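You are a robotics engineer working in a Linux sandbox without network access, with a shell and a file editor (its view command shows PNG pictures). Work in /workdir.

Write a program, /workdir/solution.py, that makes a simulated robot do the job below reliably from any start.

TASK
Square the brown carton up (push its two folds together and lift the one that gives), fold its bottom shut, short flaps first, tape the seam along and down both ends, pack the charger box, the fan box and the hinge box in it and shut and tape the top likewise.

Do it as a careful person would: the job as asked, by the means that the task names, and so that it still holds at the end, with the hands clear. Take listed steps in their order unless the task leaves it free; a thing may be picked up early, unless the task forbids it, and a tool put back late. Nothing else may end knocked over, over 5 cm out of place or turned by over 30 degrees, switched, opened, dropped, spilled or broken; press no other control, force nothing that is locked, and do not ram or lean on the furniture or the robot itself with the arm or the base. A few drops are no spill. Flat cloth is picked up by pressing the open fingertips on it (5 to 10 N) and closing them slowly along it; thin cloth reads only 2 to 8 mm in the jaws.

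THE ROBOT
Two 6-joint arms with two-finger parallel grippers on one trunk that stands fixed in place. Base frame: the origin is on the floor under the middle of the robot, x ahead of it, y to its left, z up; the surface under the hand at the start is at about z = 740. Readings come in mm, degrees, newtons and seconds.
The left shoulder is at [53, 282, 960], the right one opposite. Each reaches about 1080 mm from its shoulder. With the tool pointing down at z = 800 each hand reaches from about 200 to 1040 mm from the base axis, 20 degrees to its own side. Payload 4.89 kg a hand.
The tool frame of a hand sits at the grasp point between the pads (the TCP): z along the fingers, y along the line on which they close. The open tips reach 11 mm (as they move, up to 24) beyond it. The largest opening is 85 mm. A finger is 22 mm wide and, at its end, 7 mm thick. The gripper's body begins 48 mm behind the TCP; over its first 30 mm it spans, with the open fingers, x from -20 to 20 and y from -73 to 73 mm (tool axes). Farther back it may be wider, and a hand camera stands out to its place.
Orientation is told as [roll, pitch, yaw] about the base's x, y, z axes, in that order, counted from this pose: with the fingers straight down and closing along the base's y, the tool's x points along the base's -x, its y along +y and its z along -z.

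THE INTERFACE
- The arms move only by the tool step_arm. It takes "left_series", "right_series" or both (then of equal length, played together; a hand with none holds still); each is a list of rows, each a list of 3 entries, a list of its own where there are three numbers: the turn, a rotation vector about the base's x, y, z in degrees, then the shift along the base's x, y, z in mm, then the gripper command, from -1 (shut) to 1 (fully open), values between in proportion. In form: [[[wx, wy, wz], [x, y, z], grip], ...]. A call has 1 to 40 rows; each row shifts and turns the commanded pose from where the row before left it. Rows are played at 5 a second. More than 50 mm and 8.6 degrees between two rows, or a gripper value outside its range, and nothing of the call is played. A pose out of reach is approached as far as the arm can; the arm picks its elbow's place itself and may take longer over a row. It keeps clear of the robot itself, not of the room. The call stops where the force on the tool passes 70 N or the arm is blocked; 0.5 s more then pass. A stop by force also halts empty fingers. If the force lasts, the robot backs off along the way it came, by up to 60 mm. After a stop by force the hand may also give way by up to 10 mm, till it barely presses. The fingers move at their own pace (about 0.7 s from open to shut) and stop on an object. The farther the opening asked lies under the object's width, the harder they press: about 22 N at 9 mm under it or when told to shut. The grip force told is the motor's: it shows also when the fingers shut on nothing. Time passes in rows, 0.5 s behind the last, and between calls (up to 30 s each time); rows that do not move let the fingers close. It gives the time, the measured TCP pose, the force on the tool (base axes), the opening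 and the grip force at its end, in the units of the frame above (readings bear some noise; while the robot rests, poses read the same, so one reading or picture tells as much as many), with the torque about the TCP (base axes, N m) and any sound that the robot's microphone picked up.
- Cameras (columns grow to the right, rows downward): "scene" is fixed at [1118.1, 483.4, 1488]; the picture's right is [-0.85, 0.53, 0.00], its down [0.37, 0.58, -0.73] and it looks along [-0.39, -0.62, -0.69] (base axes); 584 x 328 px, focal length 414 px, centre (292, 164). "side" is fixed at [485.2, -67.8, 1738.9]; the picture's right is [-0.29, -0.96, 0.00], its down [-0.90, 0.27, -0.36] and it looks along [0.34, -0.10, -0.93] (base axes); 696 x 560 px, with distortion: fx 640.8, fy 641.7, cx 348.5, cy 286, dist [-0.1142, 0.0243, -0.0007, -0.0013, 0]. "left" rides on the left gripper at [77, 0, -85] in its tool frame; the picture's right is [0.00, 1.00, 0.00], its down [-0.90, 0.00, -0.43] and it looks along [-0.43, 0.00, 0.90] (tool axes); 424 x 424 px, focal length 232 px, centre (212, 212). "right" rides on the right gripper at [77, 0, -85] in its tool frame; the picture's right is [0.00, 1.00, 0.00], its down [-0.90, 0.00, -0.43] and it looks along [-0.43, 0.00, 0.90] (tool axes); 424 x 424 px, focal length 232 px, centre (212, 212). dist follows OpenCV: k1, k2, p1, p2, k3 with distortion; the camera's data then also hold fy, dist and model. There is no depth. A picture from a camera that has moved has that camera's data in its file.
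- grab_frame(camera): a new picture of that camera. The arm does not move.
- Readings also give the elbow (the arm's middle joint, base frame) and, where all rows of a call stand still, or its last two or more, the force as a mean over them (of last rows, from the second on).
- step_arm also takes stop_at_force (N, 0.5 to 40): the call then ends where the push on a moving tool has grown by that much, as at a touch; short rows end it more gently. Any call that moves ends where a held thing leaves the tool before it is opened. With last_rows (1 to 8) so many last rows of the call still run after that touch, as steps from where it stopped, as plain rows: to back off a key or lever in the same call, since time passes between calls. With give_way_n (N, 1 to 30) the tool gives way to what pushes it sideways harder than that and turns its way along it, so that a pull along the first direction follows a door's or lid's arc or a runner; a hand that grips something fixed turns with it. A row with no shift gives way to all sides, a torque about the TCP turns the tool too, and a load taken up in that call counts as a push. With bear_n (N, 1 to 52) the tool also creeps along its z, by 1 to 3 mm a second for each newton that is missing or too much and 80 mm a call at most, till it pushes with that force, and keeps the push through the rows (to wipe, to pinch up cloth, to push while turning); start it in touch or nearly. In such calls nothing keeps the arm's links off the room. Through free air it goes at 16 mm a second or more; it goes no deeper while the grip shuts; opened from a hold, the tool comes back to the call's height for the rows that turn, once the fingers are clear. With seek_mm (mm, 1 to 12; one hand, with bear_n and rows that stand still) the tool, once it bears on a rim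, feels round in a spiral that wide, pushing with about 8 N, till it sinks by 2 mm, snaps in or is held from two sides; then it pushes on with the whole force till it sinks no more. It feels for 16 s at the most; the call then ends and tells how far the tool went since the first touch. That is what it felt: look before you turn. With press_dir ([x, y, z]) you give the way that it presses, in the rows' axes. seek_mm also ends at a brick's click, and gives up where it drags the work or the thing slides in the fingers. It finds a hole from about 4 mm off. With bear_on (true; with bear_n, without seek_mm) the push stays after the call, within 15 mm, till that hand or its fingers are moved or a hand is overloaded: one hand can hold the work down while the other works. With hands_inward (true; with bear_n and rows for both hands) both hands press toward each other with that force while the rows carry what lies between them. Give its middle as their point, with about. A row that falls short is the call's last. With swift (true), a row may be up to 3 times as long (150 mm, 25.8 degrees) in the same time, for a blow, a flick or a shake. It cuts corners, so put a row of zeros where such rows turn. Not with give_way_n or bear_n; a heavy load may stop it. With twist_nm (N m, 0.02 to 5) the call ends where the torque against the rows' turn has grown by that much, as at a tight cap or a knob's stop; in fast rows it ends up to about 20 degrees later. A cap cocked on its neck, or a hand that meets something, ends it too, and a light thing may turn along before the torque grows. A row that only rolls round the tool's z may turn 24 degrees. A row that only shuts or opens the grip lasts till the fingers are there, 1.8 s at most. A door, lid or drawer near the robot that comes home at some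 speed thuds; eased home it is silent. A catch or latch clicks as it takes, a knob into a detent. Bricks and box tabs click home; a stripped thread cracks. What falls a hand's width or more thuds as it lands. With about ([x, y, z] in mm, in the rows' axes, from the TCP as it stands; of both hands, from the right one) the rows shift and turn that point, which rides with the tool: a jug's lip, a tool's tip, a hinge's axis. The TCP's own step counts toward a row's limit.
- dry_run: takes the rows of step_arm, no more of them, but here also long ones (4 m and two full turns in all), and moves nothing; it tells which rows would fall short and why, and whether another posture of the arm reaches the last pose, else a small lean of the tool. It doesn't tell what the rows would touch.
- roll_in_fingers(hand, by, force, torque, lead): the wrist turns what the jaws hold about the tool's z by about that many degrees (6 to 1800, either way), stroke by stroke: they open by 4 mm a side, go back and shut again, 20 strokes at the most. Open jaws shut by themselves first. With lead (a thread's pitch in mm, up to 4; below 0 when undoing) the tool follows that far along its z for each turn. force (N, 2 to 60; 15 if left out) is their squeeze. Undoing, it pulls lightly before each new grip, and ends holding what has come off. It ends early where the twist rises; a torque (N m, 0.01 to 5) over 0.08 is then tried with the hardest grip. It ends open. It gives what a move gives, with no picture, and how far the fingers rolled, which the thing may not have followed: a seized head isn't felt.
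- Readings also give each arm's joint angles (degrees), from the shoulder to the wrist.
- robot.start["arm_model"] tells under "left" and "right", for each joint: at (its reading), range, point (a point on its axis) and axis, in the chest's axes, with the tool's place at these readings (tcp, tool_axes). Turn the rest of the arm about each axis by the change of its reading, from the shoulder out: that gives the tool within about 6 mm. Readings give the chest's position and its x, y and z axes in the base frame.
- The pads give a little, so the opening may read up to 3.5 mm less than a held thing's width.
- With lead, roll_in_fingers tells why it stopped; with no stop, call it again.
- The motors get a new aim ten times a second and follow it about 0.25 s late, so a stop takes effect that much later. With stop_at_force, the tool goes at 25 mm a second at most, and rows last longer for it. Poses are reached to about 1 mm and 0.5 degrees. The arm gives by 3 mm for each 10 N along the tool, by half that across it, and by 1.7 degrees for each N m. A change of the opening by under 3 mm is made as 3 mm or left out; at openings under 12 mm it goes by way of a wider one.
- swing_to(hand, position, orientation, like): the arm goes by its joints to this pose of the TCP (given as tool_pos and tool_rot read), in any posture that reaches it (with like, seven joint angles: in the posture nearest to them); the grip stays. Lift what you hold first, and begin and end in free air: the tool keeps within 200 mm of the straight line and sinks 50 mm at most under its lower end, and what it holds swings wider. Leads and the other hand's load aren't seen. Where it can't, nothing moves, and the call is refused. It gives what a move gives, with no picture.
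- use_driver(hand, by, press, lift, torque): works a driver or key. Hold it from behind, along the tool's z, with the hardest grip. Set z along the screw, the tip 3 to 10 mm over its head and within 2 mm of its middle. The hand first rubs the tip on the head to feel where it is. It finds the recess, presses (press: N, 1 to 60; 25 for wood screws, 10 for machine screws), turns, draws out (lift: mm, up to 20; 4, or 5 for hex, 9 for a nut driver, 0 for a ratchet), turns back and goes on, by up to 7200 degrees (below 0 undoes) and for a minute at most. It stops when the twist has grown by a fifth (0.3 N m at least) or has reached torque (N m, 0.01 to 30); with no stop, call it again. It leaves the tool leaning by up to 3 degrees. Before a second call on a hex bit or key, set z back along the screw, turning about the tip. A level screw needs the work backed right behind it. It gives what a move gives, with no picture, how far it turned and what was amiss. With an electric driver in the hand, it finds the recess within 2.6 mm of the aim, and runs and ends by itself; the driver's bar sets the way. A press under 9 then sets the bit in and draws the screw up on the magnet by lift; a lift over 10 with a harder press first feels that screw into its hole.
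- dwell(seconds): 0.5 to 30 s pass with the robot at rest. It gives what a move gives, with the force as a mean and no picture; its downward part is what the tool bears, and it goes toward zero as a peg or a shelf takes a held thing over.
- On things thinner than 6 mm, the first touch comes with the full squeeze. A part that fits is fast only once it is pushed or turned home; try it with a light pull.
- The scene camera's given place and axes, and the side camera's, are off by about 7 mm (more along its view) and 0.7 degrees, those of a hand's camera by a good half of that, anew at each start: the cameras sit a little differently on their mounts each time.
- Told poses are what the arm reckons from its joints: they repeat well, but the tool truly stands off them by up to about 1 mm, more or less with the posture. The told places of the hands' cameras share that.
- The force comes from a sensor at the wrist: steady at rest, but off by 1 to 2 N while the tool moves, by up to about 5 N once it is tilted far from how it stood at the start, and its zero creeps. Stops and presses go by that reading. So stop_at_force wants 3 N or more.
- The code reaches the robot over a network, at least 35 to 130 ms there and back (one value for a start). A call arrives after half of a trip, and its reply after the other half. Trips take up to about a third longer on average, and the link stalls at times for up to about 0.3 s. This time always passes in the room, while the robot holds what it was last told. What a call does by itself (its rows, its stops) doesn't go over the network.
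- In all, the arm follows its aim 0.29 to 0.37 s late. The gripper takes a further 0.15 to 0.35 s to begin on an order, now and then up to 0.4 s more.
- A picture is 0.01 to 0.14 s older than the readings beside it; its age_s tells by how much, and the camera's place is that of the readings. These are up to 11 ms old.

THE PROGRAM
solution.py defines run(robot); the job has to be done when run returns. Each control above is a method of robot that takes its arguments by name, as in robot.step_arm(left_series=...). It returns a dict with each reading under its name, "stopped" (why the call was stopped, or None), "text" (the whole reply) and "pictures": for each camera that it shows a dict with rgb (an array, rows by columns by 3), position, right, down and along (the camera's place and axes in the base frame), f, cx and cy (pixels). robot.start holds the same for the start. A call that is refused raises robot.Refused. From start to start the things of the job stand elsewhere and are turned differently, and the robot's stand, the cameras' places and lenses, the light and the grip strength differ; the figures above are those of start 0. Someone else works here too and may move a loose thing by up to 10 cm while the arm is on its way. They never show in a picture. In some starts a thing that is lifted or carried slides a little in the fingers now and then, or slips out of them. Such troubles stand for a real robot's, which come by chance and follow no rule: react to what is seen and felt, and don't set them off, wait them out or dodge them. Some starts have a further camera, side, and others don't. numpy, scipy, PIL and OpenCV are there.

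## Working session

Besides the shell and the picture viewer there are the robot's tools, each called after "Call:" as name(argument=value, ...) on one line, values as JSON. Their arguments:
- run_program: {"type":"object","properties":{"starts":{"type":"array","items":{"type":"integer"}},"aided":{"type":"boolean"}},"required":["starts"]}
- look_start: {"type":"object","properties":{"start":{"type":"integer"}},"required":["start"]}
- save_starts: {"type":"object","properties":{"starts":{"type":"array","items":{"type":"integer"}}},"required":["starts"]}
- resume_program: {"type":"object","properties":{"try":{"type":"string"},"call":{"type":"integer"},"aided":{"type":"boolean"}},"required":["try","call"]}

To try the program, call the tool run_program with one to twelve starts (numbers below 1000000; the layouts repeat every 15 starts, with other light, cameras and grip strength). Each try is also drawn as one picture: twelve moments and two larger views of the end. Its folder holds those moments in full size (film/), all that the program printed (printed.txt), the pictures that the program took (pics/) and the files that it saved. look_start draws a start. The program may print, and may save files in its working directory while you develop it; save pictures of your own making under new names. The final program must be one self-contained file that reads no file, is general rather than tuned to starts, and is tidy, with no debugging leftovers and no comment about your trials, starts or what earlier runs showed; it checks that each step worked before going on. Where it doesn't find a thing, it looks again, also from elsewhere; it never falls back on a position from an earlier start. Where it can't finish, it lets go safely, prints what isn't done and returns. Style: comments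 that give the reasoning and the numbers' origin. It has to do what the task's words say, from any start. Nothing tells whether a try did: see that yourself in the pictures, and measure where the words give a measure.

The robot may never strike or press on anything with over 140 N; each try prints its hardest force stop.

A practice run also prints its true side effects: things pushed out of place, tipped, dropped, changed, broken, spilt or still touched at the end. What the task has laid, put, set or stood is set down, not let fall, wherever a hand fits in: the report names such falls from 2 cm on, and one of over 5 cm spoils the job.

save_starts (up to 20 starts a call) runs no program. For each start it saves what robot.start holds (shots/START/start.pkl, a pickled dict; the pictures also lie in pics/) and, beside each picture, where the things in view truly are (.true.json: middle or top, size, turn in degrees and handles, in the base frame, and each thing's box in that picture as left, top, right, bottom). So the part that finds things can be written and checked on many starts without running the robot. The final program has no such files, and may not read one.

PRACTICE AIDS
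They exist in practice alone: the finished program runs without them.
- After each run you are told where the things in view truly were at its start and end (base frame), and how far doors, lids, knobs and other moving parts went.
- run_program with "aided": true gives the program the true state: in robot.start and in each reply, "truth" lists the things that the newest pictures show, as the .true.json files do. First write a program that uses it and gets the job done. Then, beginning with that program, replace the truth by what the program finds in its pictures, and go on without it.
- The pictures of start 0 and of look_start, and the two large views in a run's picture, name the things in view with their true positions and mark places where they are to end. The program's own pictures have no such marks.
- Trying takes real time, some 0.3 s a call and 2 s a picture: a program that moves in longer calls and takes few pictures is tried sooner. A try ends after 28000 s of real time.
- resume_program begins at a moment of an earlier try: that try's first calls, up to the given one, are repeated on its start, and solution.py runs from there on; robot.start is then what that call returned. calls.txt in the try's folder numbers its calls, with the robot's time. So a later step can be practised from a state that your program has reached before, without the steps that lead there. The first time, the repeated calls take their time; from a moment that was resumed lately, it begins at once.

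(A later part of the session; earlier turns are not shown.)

```bash
cd /workdir && ls && wc -l src/*.py
```

```text
__pycache__
dev
pics
runs
shots
solution.py
src
start0
tmp
  121 src/a_base.py
   57 src/b_kin.py
  118 src/c_arms.py
  151 src/d_view.py
  156 src/e_things.py
  103 src/f_poses.py
  108 src/g_bench.py
  155 src/h_square.py
   93 src/i_turn.py
   72 src/j_fold.py
  125 src/k_tape.py
  122 src/l_pack.py
    9 src/z_run.py
 1390 total
```

```bash
cd /workdir && cat src/a_base.py src/b_kin.py src/c_arms.py
```

```text
"""Square up the flat carton, close and tape its bottom, pack the three boxes, close and tape its top.

Units are mm, degrees and newtons, in the robot's base frame.  Things are found with the two hand
cameras by fitting their outlines; heights and the last millimetres come from the wrist's force.
"""
import re
from typing import NamedTuple

import cv2
import numpy as np
from scipy.optimize import minimize
from scipy.spatial.transform import Rotation

X, Y, Z = np.eye(3)
HANDS = ('left', 'right')
TABLE = 740.0                       # height of the bench, from the task


class Trouble(Exception):
    """A step has not worked."""


# ---------------------------------------------------------------- geometry

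def vec(*values):
    return np.array(values, float)


def unit(v):
    return v / np.linalg.norm(v)


def cos_sin(degrees):
    return np.cos(np.radians(degrees)), np.sin(np.radians(degrees))


def heading(yaw):
    """The level direction at this yaw."""
    return vec(*cos_sin(yaw), 0)


def yaw_of(direction):
    return np.degrees(np.arctan2(direction[1], direction[0]))


def wrap(degrees, period=360):
    return (degrees + period / 2) % period - period / 2


def turn(axis, degrees):
    return Rotation.from_rotvec(unit(axis) * np.radians(degrees)).as_matrix()


def turn_between(R0, R1):
    """The rotation vector, in degrees, that takes R0 to R1."""
    return np.degrees(Rotation.from_matrix(R1 @ R0.T).as_rotvec())


def tilted(direction, toward, degrees):
    """A direction leant by so many degrees toward another one, square to it."""
    c, s = cos_sin(degrees)
    return direction * c + toward * s


def tool_axes(fingers, camera_side):
    """Tool axes with z along `fingers` and x, where the camera stands out, toward `camera_side`."""
    z = unit(fingers)
    x = unit(camera_side - z * (camera_side @ z))
    return np.column_stack([x, np.cross(z, x), z])


def cuboid(low, high):
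    return np.array([(x, y, z) for x in (low[0], high[0]) for y in (low[1], high[1]) for z in (low[2], high[2])], float)


class Pose(NamedTuple):
    """A place and three axes (the columns of R)."""
    p: np.ndarray
    R: np.ndarray

    @staticmethod
    def level(x, y, yaw, z=TABLE):
        return Pose(vec(x, y, z), turn(Z, yaw))

    @staticmethod
    def placing(local, point, R):
        """The pose with axes R whose own point `local` lies at `point`."""
        return Pose(point - R @ local, R)

    def __add__(self, shift):
        return Pose(self.p + shift, self.R)

    def __sub__(self, shift):
        return Pose(self.p - shift, self.R)

    def __matmul__(self, inner):
        return Pose(self.at(inner.p), self.R @ inner.R)

    def at(self, local):
        return self.p + np.asarray(local, float) @ self.R.T

    def local(self, point):
        return (point - self.p) @ self.R

    def inverse(self):
        return Pose(-self.p @ self.R, self.R.T)

    @property
    def yaw(self):
        return yaw_of(self.R[:, 0])


def best_near(score, start, steps):
    """The arguments near `start` at which `score` is highest; `steps` gives their scales."""
    best, steps = np.array(start, float), np.array(steps, float)
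    for scale in (1.0, 0.3):                # the second round gets out of a collapsed simplex
        simplex = np.vstack([np.zeros(len(best)), np.eye(len(best)) * scale])
        found = minimize(lambda k: -score(best + k * steps), simplex[0], method='Nelder-Mead',
                         options=dict(initial_simplex=simplex, xatol=0.02, fatol=np.inf, maxfev=400))
        best = best + found.x * steps
    return best


# ---------------------------------------------------------------- the arms' reach

# Lengths and joint ranges are those of robot.start["arm_model"], for the right arm; the left one is its mirror image.
SHOULDER = vec(60, -420, 960)
UPPER_ARM, FOREARM, WRIST_ASIDE, WRIST_LINK, HAND_LENGTH = 425.0, 392.0, 134.0, 100.0, 242.0
JOINT_LOW, JOINT_HIGH = vec(-170, -95, 2, -66, -170, -175), vec(170, 112, 164, 273, 170, 175)


def as_right(hand, pose):
    mirror = np.diag([1.0, 1.0 if hand == 'right' else -1.0, 1.0])
    return Pose(mirror @ pose.p, mirror @ pose.R @ mirror)


def tool_turn(hand, joints):
    """The tool's axes at these joint angles."""
    swing, lift, elbow, bend, tilt, roll = joints
    ahead, aside = heading(swing), heading(swing + 90)
    link = tilted(Z, ahead, lift + elbow - bend + 90)
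    z = tilted(aside, np.cross(aside, link), tilt)
    return as_right(hand, Pose(np.zeros(3), tool_axes(z, tilted(-link, np.cross(link, z), roll)))).R


def joints_for(hand, pose):
    """The joint angles for a tool pose, with the elbow up as at the start, or None where it is out of reach."""
    p, R = as_right(hand, pose)
    z = R[:, 2]
    wrist = p - HAND_LENGTH * z - SHOULDER
    radius = np.hypot(*wrist[:2])
    if radius <= WRIST_ASIDE:
        return None
    swing = yaw_of(wrist) - np.degrees(np.arcsin(WRIST_ASIDE / radius))
    ahead, aside = heading(swing), heading(swing + 90)
    link = unit(np.cross(z, aside))
    out, up = (wrist - WRIST_LINK * link) @ ahead, (wrist - WRIST_LINK * link)[2]
    cosine = (out ** 2 + up ** 2 - UPPER_ARM ** 2 - FOREARM ** 2) / (2 * UPPER_ARM * FOREARM)
    if abs(cosine) > 1:
        return None
    elbow = np.degrees(np.arccos(cosine))
    lift = yaw_of((up, out)) - yaw_of(vec(UPPER_ARM, 0) + FOREARM * vec(*cos_sin(elbow)))
    bend = wrap(lift + elbow + 90 - yaw_of((link[2], link @ ahead)) - 104) + 104
    joints = vec(swing, lift, elbow, bend, yaw_of((z @ aside, z @ np.cross(aside, link))),
                 yaw_of((-R[:, 0] @ link, R[:, 0] @ np.cross(link, z))))
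    return joints if np.all((joints >= JOINT_LOW) & (joints <= JOINT_HIGH)) else None


def reaches(hand, *poses):
    """Whether the arm gets to all these poses with its elbow still bent and some roll to spare."""
    found = [joints_for(hand, pose) for pose in poses]
    return all(joints is not None and joints[2] > 14 and abs(joints[5]) < 170 for joints in found)


def forearm_end(pose):
    """Where the right forearm ends: it is the part of that arm that stands out farthest to the right."""
    swing, lift, elbow = joints_for('right', pose)[:3]
    return SHOULDER + UPPER_ARM * tilted(Z, heading(swing), lift) + FOREARM * tilted(Z, heading(swing), lift + elbow)


# ---------------------------------------------------------------- moving

OPEN, SHUT = 85.0, 0.0


def tip_length(gap):
    """How far the fingertips stand beyond the TCP: they swing forward as they close."""
    return float(np.interp(gap, (0, 20, 40, 60, 75, 85), (23.8, 23.6, 22.3, 19.0, 15.0, 11.0)))


class Slipped(Trouble):
    """A held thing has left the fingers."""


class Arms:
    """Turns wanted poses into the rows of step_arm, which count from the pose last commanded."""

    def __init__(self, robot):
        self.robot, self.reading = robot, robot.start
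        self.gap = dict.fromkeys(HANDS, OPEN)
        self.aim = {hand: self.pose(hand) for hand in HANDS}
        self.holding = False        # whether the right hand has something in its fingers
        self.heard = ''

    def pose(self, hand):
        axes = Rotation.from_euler('xyz', self.reading[hand + '_tool_rot'], degrees=True).as_matrix()
        return Pose(vec(*self.reading[hand + '_tool_pos']), axes @ np.diag([-1.0, 1.0, -1.0]))

    def force(self, hand):
        return vec(*self.reading[hand + '_ft_force'])

    def opening(self, hand):
        return self.reading[hand + '_finger_gap']

    def note(self, reading):
        self.reading = reading
        self.heard += ''.join(line for line in reading['text'].splitlines() if line.startswith('heard'))

    def settle(self, *free_hands):
        """Lets the arms come to rest, and counts the next moves of hands that touch nothing from where they are."""
        self.note(self.robot.dwell(seconds=0.5))
        for hand in free_hands:
            self.aim[hand] = self.pose(hand)

    def course(self, paths, step, swing):
        """One pose a row for each hand, on straight legs that the hands pass together."""
        course = {hand: [self.aim[hand]] for hand in paths}
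        for poses in zip(*paths.values()):
            legs = {hand: (course[hand][-1], turn_between(course[hand][-1].R, pose.R), pose.p) for hand, pose in zip(paths, poses)}
            count = max(int(np.ceil(max(np.linalg.norm(spin) / swing, np.linalg.norm(end - start.p) / step, 0.01)))
                        for start, spin, end in legs.values())
            for hand, (start, spin, end) in legs.items():
                course[hand] += [Pose(start.p + (end - start.p) * share, Rotation.from_rotvec(np.radians(spin * share)).as_matrix() @ start.R)
                                 for share in np.arange(1, count + 1) / count]
        return course

    def move(self, step=48.0, swing=8.4, still=0, touch=None, left=None, right=None, **options):
        """Moves the hands together through their poses (one, or a list each), `step` mm and `swing` degrees a row.

        With `touch` the move ends where the force grows by so much; the result tells whether it did.
        """
        course = self.course({hand: [path] if isinstance(path, Pose) else list(path)
                              for hand, path in zip(HANDS, (left, right)) if path is not None}, step, swing)
        rows = {}
        for hand, poses in course.items():
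            grip = float(np.clip(self.gap[hand] / OPEN * 2 - 1, -1, 1))
            rows[hand] = [[turn_between(a.R, b.R).tolist(), (b.p - a.p).tolist(), grip] for a, b in zip(poses, poses[1:])]
            rows[hand] += [[[0, 0, 0], [0, 0, 0], grip]] * still
        stops = {'stop_at_force': touch} if touch else {}
        for first in range(0, max(map(len, rows.values())), 40):
            self.note(self.robot.step_arm(**{hand + '_series': rows[hand][first:first + 40] for hand in rows}, **stops, **options))
            stopped = self.reading['stopped']
            if not stopped:
                continue
            self.aim = {hand: self.pose(hand) for hand in HANDS}     # a stop relaxes both hands
            if touch and 'as was asked' in stopped:
                return True
            if 'left the tool' not in stopped:
                raise Trouble(stopped)
            if self.holding and 'right hand' in stopped:
                raise Slipped(stopped)
            # Fingers that card has pressed apart count as holding it; after such a stop the move goes on.
            row = first + int(re.search(r'row (\d+)', stopped)[1])
            return self.move(step, swing, still, touch, **{hand: poses[min(row, len(poses) - 1):] for hand, poses in course.items()}, **options)
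        for hand, poses in course.items():
            self.aim[hand] = self.pose(hand) if 'bear_n' in options else poses[-1]
            if np.linalg.norm(self.pose(hand).p - self.aim[hand].p) > 20:
                self.settle(hand)
                if np.linalg.norm(self.pose(hand).p - poses[-1].p) > 20:
                    raise Trouble(f'the {hand} hand fell short of its pose')
        return False

    def shift(self, left=None, right=None, **options):
        """Moves the hands straight by these vectors."""
        return self.move(**{hand: self.aim[hand] + by for hand, by in zip(HANDS, (left, right)) if by is not None}, **options)

    def travel(self, left=None, right=None, **options):
        """Takes the hands straight to far poses, turning them the way round that the joints allow."""
        goals = {hand: goal for hand, goal in zip(HANDS, (left, right)) if goal is not None}
        ends = {}
        for hand, goal in goals.items():
            ends[hand] = np.delete(self.reading[hand + '_joint angles'], 2), joints_for(hand, goal)
            if ends[hand][1] is None:
                raise Trouble(f'a pose is out of the {hand} hand\'s reach')
        count = int(max(max(np.abs(end - start).max() / 7, np.linalg.norm(goals[hand].p - self.aim[hand].p) / 45)
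                        for hand, (start, end) in ends.items())) + 1
        return self.move(**{hand: [Pose(p, tool_turn(hand, joints)) for p, joints in
                                   zip(np.linspace(self.aim[hand].p, goals[hand].p, count + 1)[1:],
                                       np.linspace(start, end, count + 1)[1:])]
                            for hand, (start, end) in ends.items()}, **options)

    def grip(self, gap):
        """Sets the right hand's opening and waits for the fingers."""
        self.gap['right'], self.holding = gap, False
        self.shift(right=np.zeros(3), still=3)
        self.holding = gap < self.opening('right') - 4
```

```bash
cd /workdir && cat src/d_view.py src/e_things.py
```

```text
# ---------------------------------------------------------------- pictures

CAMERA_AT = vec(77, 0, -85)         # in the tool frame, from the task
CAMERA_AXES = tool_axes(vec(-0.43, 0, 0.9027), X)

# Colours as (log red/green, log blue/green) against the grey of the bench, and the spread of hue allowed.
COLOURS = {'brown': ((0.25, -0.32), 20), 'red': ((0.90, -0.08), 22),
           'yellow': ((0.15, -1.10), 13), 'blue': ((-0.50, 0.46), 22)}


def watching(target, distance, slant, yaw=0.0):
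    """The tool pose from which the camera sees `target` from `distance`, `slant` degrees off the vertical.

    The camera aims 17 degrees past it, since the fingers fill the lower part of the picture.
    """
    ahead = heading(yaw)
    axes = tool_axes(tilted(-Z, ahead, slant + 17), -ahead) @ CAMERA_AXES.T
    return Pose.placing(CAMERA_AT, target - distance * tilted(-Z, ahead, slant), axes)


def tool_of(picture):
    """The pose of the tool that carries the camera."""
    axes = np.column_stack([-vec(*picture['down']), picture['right'], picture['along']]) @ CAMERA_AXES.T
    return Pose.placing(CAMERA_AT, vec(*picture['position']), axes)


class View:
    """A hand camera's picture, with the camera's true place and its colour cast taken out."""
    FINE = 3                                # outlines are drawn at a third of a pixel

    def __init__(self, picture, shift=np.zeros(3), cast=None):
        self.axes = np.column_stack([picture[k] for k in ('right', 'down', 'along')]).astype(float)
        self.tool = tool_of(picture)
        self.eye = self.tool.at(CAMERA_AT + shift)
        self.focal, self.centre = picture['f'], vec(picture['cx'], picture['cy']) - 0.5
        log = np.log(cv2.GaussianBlur(picture['rgb'].astype(np.float32), (0, 0), 0.6) + 4)
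        chroma = log[..., [0, 2]] - log[..., [1]]
        self.bright = log[..., 1]
        plain = (self.bright > np.log(60)) & (np.linalg.norm(chroma - (0 if cast is None else cast), axis=2) < 0.25)
        self.cast = np.median(chroma[plain], axis=0) if cast is None else cast
        self.chroma = chroma - self.cast
        self.grey = np.median(self.bright[plain]) if plain.mean() > 0.05 else np.median(self.bright)
        # The grippers are black: wide patches under 45 % of the bench's brightness hide what is behind.
        dark = (log.max(axis=2) < self.grey - 0.8) & (np.linalg.norm(self.chroma, axis=2) < 0.22)
        self.hidden = cv2.dilate(cv2.morphologyEx(dark.astype(np.uint8), cv2.MORPH_OPEN, np.ones((7, 7))),
                                 np.ones((5, 5))) > 0

    def pixels(self, points, shift=0):
        local = (points - self.eye - shift) @ self.axes
        return self.centre + self.focal * local[..., :2] / np.maximum(local[..., 2:], 1)

    def hide(self, part):
        """Leaves out of account what a convex part, given by its corners, covers."""
        mask = self.hidden.astype(np.uint8)
        cv2.fillConvexPoly(mask, cv2.convexHull(np.round(self.pixels(part)).astype(np.int32)), 1)
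        self.hidden = mask > 0

    def sample(self, image, pixels, outside=0.0):
        u, v = np.moveaxis(np.atleast_3d(pixels.astype(np.float32).T).T, -1, 0)
        return cv2.remap(image, u, v, cv2.INTER_LINEAR, borderValue=float(outside))

    def likenesses(self, colour):
        """Maps that are +1 where the picture has this colour, -1 where not, and 0 where nothing is seen.

        White card is 15 to 50 % brighter than the bench, as the light falls, so it gets a map for each of
        several levels.  A closing takes the print off the small boxes.
        """
        def unprinted(image):
            return cv2.morphologyEx(image, cv2.MORPH_CLOSE, np.ones((11, 11)))

        if colour == 'white':
            over = np.where(np.linalg.norm(self.chroma, axis=2) < 0.15, self.bright - self.grey, -0.3)
            maps = [(unprinted(over.astype(np.float32)) - level) / 0.05 for level in np.arange(0, 0.5, 0.08)]
        else:
            chroma, spread = COLOURS[colour]
            share = self.chroma @ np.float32(chroma) / np.dot(chroma, chroma)
            hue = np.degrees(np.arctan2(self.chroma[..., 1], self.chroma[..., 0]))
            share[np.abs(wrap(hue - yaw_of(chroma))) > spread] = 0
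            maps = [4 * (unprinted(share) if colour in ('yellow', 'blue') else share) - 2]
        return [np.where(self.hidden, 0, likeness.clip(-1, 1)).astype(np.float32) for likeness in maps]

    def from_above(self, image, low, high, z, step, outside=0.0):
        """The image as a map of the level z: rows run along x and columns along y from `low`."""
        x, y = np.meshgrid(np.arange(low[0], high[0], step), np.arange(low[1], high[1], step), indexing='ij')
        return self.sample(image, self.pixels(np.dstack([x, y, np.full_like(x, z, float)])), outside)

    def outline(self, parts, corner, shape):
        """The silhouette of convex parts, each given by its corners, in a window of fine pixels."""
        mask = np.zeros(shape, np.uint8)
        for part in parts:
            fine = (self.pixels(part) - corner + 0.5) * self.FINE - 0.5
            cv2.fillConvexPoly(mask, cv2.convexHull(np.round(fine.clip(-2e4, 2e4) * 16).astype(np.int32)), 1, shift=4)
        return mask

    def fit(self, likeness, model, start, steps):
        """Moves model(arguments), a list of convex parts, till it covers the colour best.

        Gives the arguments and how well they agree with the picture: the colour's mean likeness inside
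        the silhouette less that in a rim round it, halved, so 1 at best.  What is out of sight counts as 0.
        """
        def covered(arguments):
            mask = self.outline(model(arguments), low, window.shape)
            return cv2.mean(window, mask)[0] * cv2.countNonZero(mask)

        best, size = np.array(start, float), likeness.shape[::-1]
        for _ in range(4):                  # a round sees only 40 pixels beyond the outline it starts from
            before = self.pixels(np.vstack(model(best)))
            low = np.clip(before.min(axis=0) - 40, 0, size).astype(int)
            high = np.clip(before.max(axis=0) + 40, 0, size).astype(int)
            if np.any(high - low < 8):
                return best, 0.0
            window = cv2.resize(likeness[low[1]:high[1], low[0]:high[0]], None, fx=self.FINE, fy=self.FINE)
            best = best_near(covered, best, steps)
            if np.abs(self.pixels(np.vstack(model(best))) - before).max() < 20:
                break
        inside = self.outline(model(best), low, window.shape)
        rim = cv2.dilate(inside, np.ones((9 * self.FINE,) * 2)) - cv2.dilate(inside, np.ones((3 * self.FINE,) * 2))
        seen = (window != 0).astype(np.uint8)
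        return best, (cv2.mean(window, inside & seen)[0] - cv2.mean(window, rim & seen)[0]) / 2


def camera_shift(pictures):
    """How far a camera truly sits from its told place, in tool axes, from pictures of its own open pads.

    A pad's dark face is 21 by 37 mm, lies 42.6 off the middle and ends 11 beyond the TCP; its grey back is
    5 thick.  At 11 cm a pixel is half a millimetre, so these edges give the place to about a millimetre.
    """
    view = View(pictures[0])
    tool = view.tool
    points, to_light = [], []
    for side in (vec(1, 1, 1), vec(1, -1, 1)):
        for start, end, lighter in (((10.5, 43.6, 11), (10.5, 48.6, 11), Z), ((8, 42.6, 11), (-8, 42.6, 11), Z - Y),
                                    ((-10.5, 42.6, 6), (-10.5, 42.6, -22), -Y), ((10.5, 44.3, 8), (10.5, 44.3, -22), Y),
                                    ((10.5, 44.6, -26.3), (10.5, 48.6, -26.3), Z)):
            a, b, beside = view.pixels(tool.at(np.array([start, end, start + lighter]) * side))
            normal = unit(vec(b[1] - a[1], a[0] - b[0]))
            points += list(tool.at(np.linspace(start, end, 12) * side))
            to_light += [normal * np.sign(normal @ (beside - a))] * 12
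    points, to_light = np.array(points), np.array(to_light)
    bright = np.mean([View(picture).bright for picture in pictures], axis=0)    # the pads stay, the room blurs

    def contrast(shift, *reaches):
        pixels = view.pixels(points, tool.R @ shift)
        return sum(np.tanh(2 * (view.sample(bright, pixels + k * to_light) - view.sample(bright, pixels - k * to_light))).mean()
                   for k in reaches)

    grid = [CAMERA_AXES @ vec(x, y, z) for x in range(-12, 13, 2) for y in range(-12, 13, 2) for z in range(-27, 28, 3)]
    shift = best_near(lambda s: contrast(s, 1, 2.5), max(grid, key=lambda s: contrast(s, 3)), (1, 1, 2))
    return best_near(lambda s: contrast(s, 0.8), shift, (0.3, 0.3, 0.5)) - vec(0.6, 0, 0.6)   # blur widens the pads


# ---------------------------------------------------------------- the things

class Shape(NamedTuple):
    """What is seen of a thing: convex parts of one colour, in its own frame, which stands on the bench."""
    colour: str
    parts: list
    top: float                      # the height of its main outline
    period: int = 360               # it looks the same after this turn


def disc(x, y, z, radius):
    return np.array([vec(x, y, z) + radius * heading(angle) for angle in range(0, 360, 15)])


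# The carton, as measured.  Its frame has x along the long walls and y across them.
BOARD = 3.3
LONG, WIDE = 220.0, 150.0           # inside
HALF_LONG, HALF_WIDE = LONG / 2 + BOARD, WIDE / 2 + BOARD
SHORT_HINGE, LONG_HINGE = 47.0, 51.0        # from the walls' middle to the creases of the flaps
FLAP = 76.0
RIM = LONG_HINGE + BOARD / 2        # from the walls' middle to a shut face
ON_FLAPS = LONG_HINGE + FLAP        # height of the middle when it stands on its open flaps

# Flat, it is two layers, each a long and a short wall with their flaps; the origin is the left fold.
FLAT = Shape('brown', [cuboid((0, -ON_FLAPS, 0), (LONG, ON_FLAPS, 3.3)),
                       cuboid((LONG, -123, 3), (LONG + WIDE, 123, 6)),
                       cuboid((0, -123, 4), (WIDE, 123, 8)),
                       cuboid((WIDE, -ON_FLAPS, 9), (LONG + WIDE, ON_FLAPS, 12.6))], 8)

# The boxes, in the order of packing: the biggest lies lowest.  Only the top of the white one is
# brighter than the bench.
BOX_SIZE = {'charger box': vec(100, 55, 36), 'fan box': vec(80, 56, 24), 'hinge box': vec(85, 42, 26)}
BOX_COLOUR = {'charger box': 'white', 'fan box': 'blue', 'hinge box': 'yellow'}


def box_shape(name, size):
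    foot = size[2] if BOX_COLOUR[name] == 'white' else 0
    return Shape(BOX_COLOUR[name], [cuboid((-size[0] / 2, -size[1] / 2, foot), size * (0.5, 0.5, 1))], size[2], 180)


# The tape gun lies on its side.  Its frame has the origin in the middle of the handle, x toward the
# roller and z along the roller's axle.  The handle and the hub of the roll are red.
GUN_MIDDLE = 29.0                   # height of the handle's middle over the bench
ROLLER, ROLLER_RADIUS = vec(235.4, -33.7, 0), 11.0
HANDLE = np.vstack([cuboid((-56, -11, -11), (64, 11, 11)), cuboid((-53, -5, -18), (61, 5, 18))])
HUB = disc(129.2, 27.5, 24.5, 36.4)
GUN = Shape('red', [HANDLE + GUN_MIDDLE * Z, HUB + GUN_MIDDLE * Z], 48)


def fit_on_bench(view, shape, guess, likenesses=None):
    """The level pose near `guess` at which the shape is seen, and how well it agrees (1 at best)."""
    size = np.ptp(np.vstack(shape.parts), axis=0).max()

    def model(k):
        pose = Pose.level(*k, guess.p[2])
        return [pose.at(part) for part in shape.parts]

    fits = [view.fit(likeness, model, (*guess.p[:2], guess.yaw), (6, 6, 700 / size))
            for likeness in likenesses or view.likenesses(shape.colour)]
    found, agreement = max(fits, key=lambda fit: fit[1])
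    return Pose.level(*found, guess.p[2]), agreement


def search_bench(view, shape, low=(540, -800), high=(1120, 300), yaws=None):
    """Looks for a low thing anywhere between two corners, by laying its plan over a map of its colour."""
    step = 4.0
    plan = np.vstack(shape.parts)[:, :2]
    middle = vec(*(plan.min(axis=0) + plan.max(axis=0)) / 2, 0)
    reach = int(np.linalg.norm(plan - middle[:2], axis=1).max() / step) + 5
    likenesses = view.likenesses(shape.colour)
    charts = [view.from_above(likeness, low, high, TABLE + shape.top, step) for likeness in likenesses]
    found = []
    for yaw in range(0, shape.period, 10) if yaws is None else yaws:
        inside = np.zeros((2 * reach + 1,) * 2, np.uint8)
        for part in shape.parts:
            cells = ((part - middle) @ turn(Z, yaw).T)[:, 1::-1] / step + reach
            cv2.fillConvexPoly(inside, cv2.convexHull(np.round(cells * 16).astype(np.int32)), 1, shift=4)
        rim = cv2.dilate(inside, np.ones((7, 7))) - inside
        for likeness, chart in zip(likenesses, charts):
            score = cv2.filter2D(chart, -1, inside / inside.sum() - rim / rim.sum(), borderType=cv2.BORDER_CONSTANT)
            place = low + step * vec(*np.unravel_index(score.argmax(), score.shape))
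            found.append((score.max(), Pose.placing(middle, vec(*place, TABLE), turn(Z, yaw)), likeness))
    found.sort(key=lambda item: -item[0])
    return max((fit_on_bench(view, shape, pose, [likeness]) for _, pose, likeness in found[:5]), key=lambda fit: fit[1])


def step_along_x(view, low, high):
    """The x, between two corners, at which the bench's level turns lighter across the whole strip."""
    plain = np.where(view.hidden | (np.linalg.norm(view.chroma, axis=2) > 0.15), np.nan, view.bright)
    chart = view.from_above(plain.astype(np.float32), low, high, TABLE, 2.0, np.nan)
    rise = np.nan_to_num(chart[4:] - chart[:-4]).clip(-0.2, 0.2).mean(axis=1)
    return low[0] + 2.0 * (rise.argmax() + 2)


class Stance(NamedTuple):
    """How the squared carton rests: standing or lying, and which of its two ends (lower or nearer first) are shut."""
    standing: bool
    shut: tuple

    def reach(self, end):
        return RIM if self.shut[end] else ON_FLAPS

    @property
    def depth(self):
        """From the middle of the walls down to the bench."""
        return self.reach(0) if self.standing else HALF_WIDE

    @property
    def height(self):
        """From the middle of the walls up to the top."""
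        return self.reach(1) if self.standing else HALF_WIDE

    def with_top(self, shut):
        return Stance(True, (self.shut[0], shut))

    def tipped(self):
        """After a quarter turn that takes its upper side away from the robot."""
        return Stance(not self.standing, self.shut if self.standing else self.shut[::-1])

    def shape(self, skew=0.0):
        """Four walls with their open flaps and the shut ends, with the end walls `skew` degrees out of square."""
        def span(short):
            return [RIM if shut else ON_FLAPS - 4 * short for shut in self.shut]

        parts = [cuboid((-HALF_LONG, side * WIDE / 2, -span(0)[0]), (HALF_LONG, side * HALF_WIDE, span(0)[1])) for side in (-1, 1)]
        parts += [cuboid((side * LONG / 2, -HALF_WIDE, -span(1)[0]), (side * HALF_LONG, HALF_WIDE, span(1)[1])) for side in (-1, 1)]
        parts += [cuboid((-HALF_LONG, -HALF_WIDE, z), (HALF_LONG, HALF_WIDE, z)) for z, shut in zip((-RIM, RIM), self.shut) if shut]
        axes = (np.eye(3) if self.standing else turn(X, -90)) @ np.array([[1, np.tan(np.radians(skew)), 0], Y, Z])
        return Shape('brown', [part @ axes.T + self.depth * Z for part in parts], self.depth, 180)


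def fit_carton(view, stance, guess):
    """The carton's level pose, its skew and the agreement.  Only a tube with both ends open can be skew."""
    tube = not any(stance.shut)

    def model(k):
        pose = Pose.level(*k[:3])
        return [pose.at(part) for part in stance.shape(k[3] if tube else 0).parts]

    found, agreement = view.fit(view.likenesses('brown')[0], model, (*guess.p[:2], guess.yaw, 0)[:3 + tube], (8, 8, 4, 4)[:3 + tube])
    return Pose.level(*found[:3]), found[3] if tube else 0.0, agreement


def outline_points(pose, low, high):
    """Points at most a centimetre apart round a rectangle on the bench."""
    corners = [vec(low[0], low[1], 0), vec(high[0], low[1], 0), vec(high[0], high[1], 0), vec(low[0], high[1], 0)]
    return pose.at(np.vstack([np.linspace(a, b, int(np.linalg.norm(b - a) / 10) + 2) for a, b in zip(corners, np.roll(corners, 1, 0))]))


def clearance(points, pose, low, high):
    """How far the nearest point lies outside a rectangle on the bench; below 0 it lies that far inside."""
    local = pose.local(points)[:, :2]
    beyond = np.maximum(low - local, local - high)
    return (np.linalg.norm(beyond.clip(0), axis=1) + beyond.max(axis=1).clip(None, 0)).min()
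```

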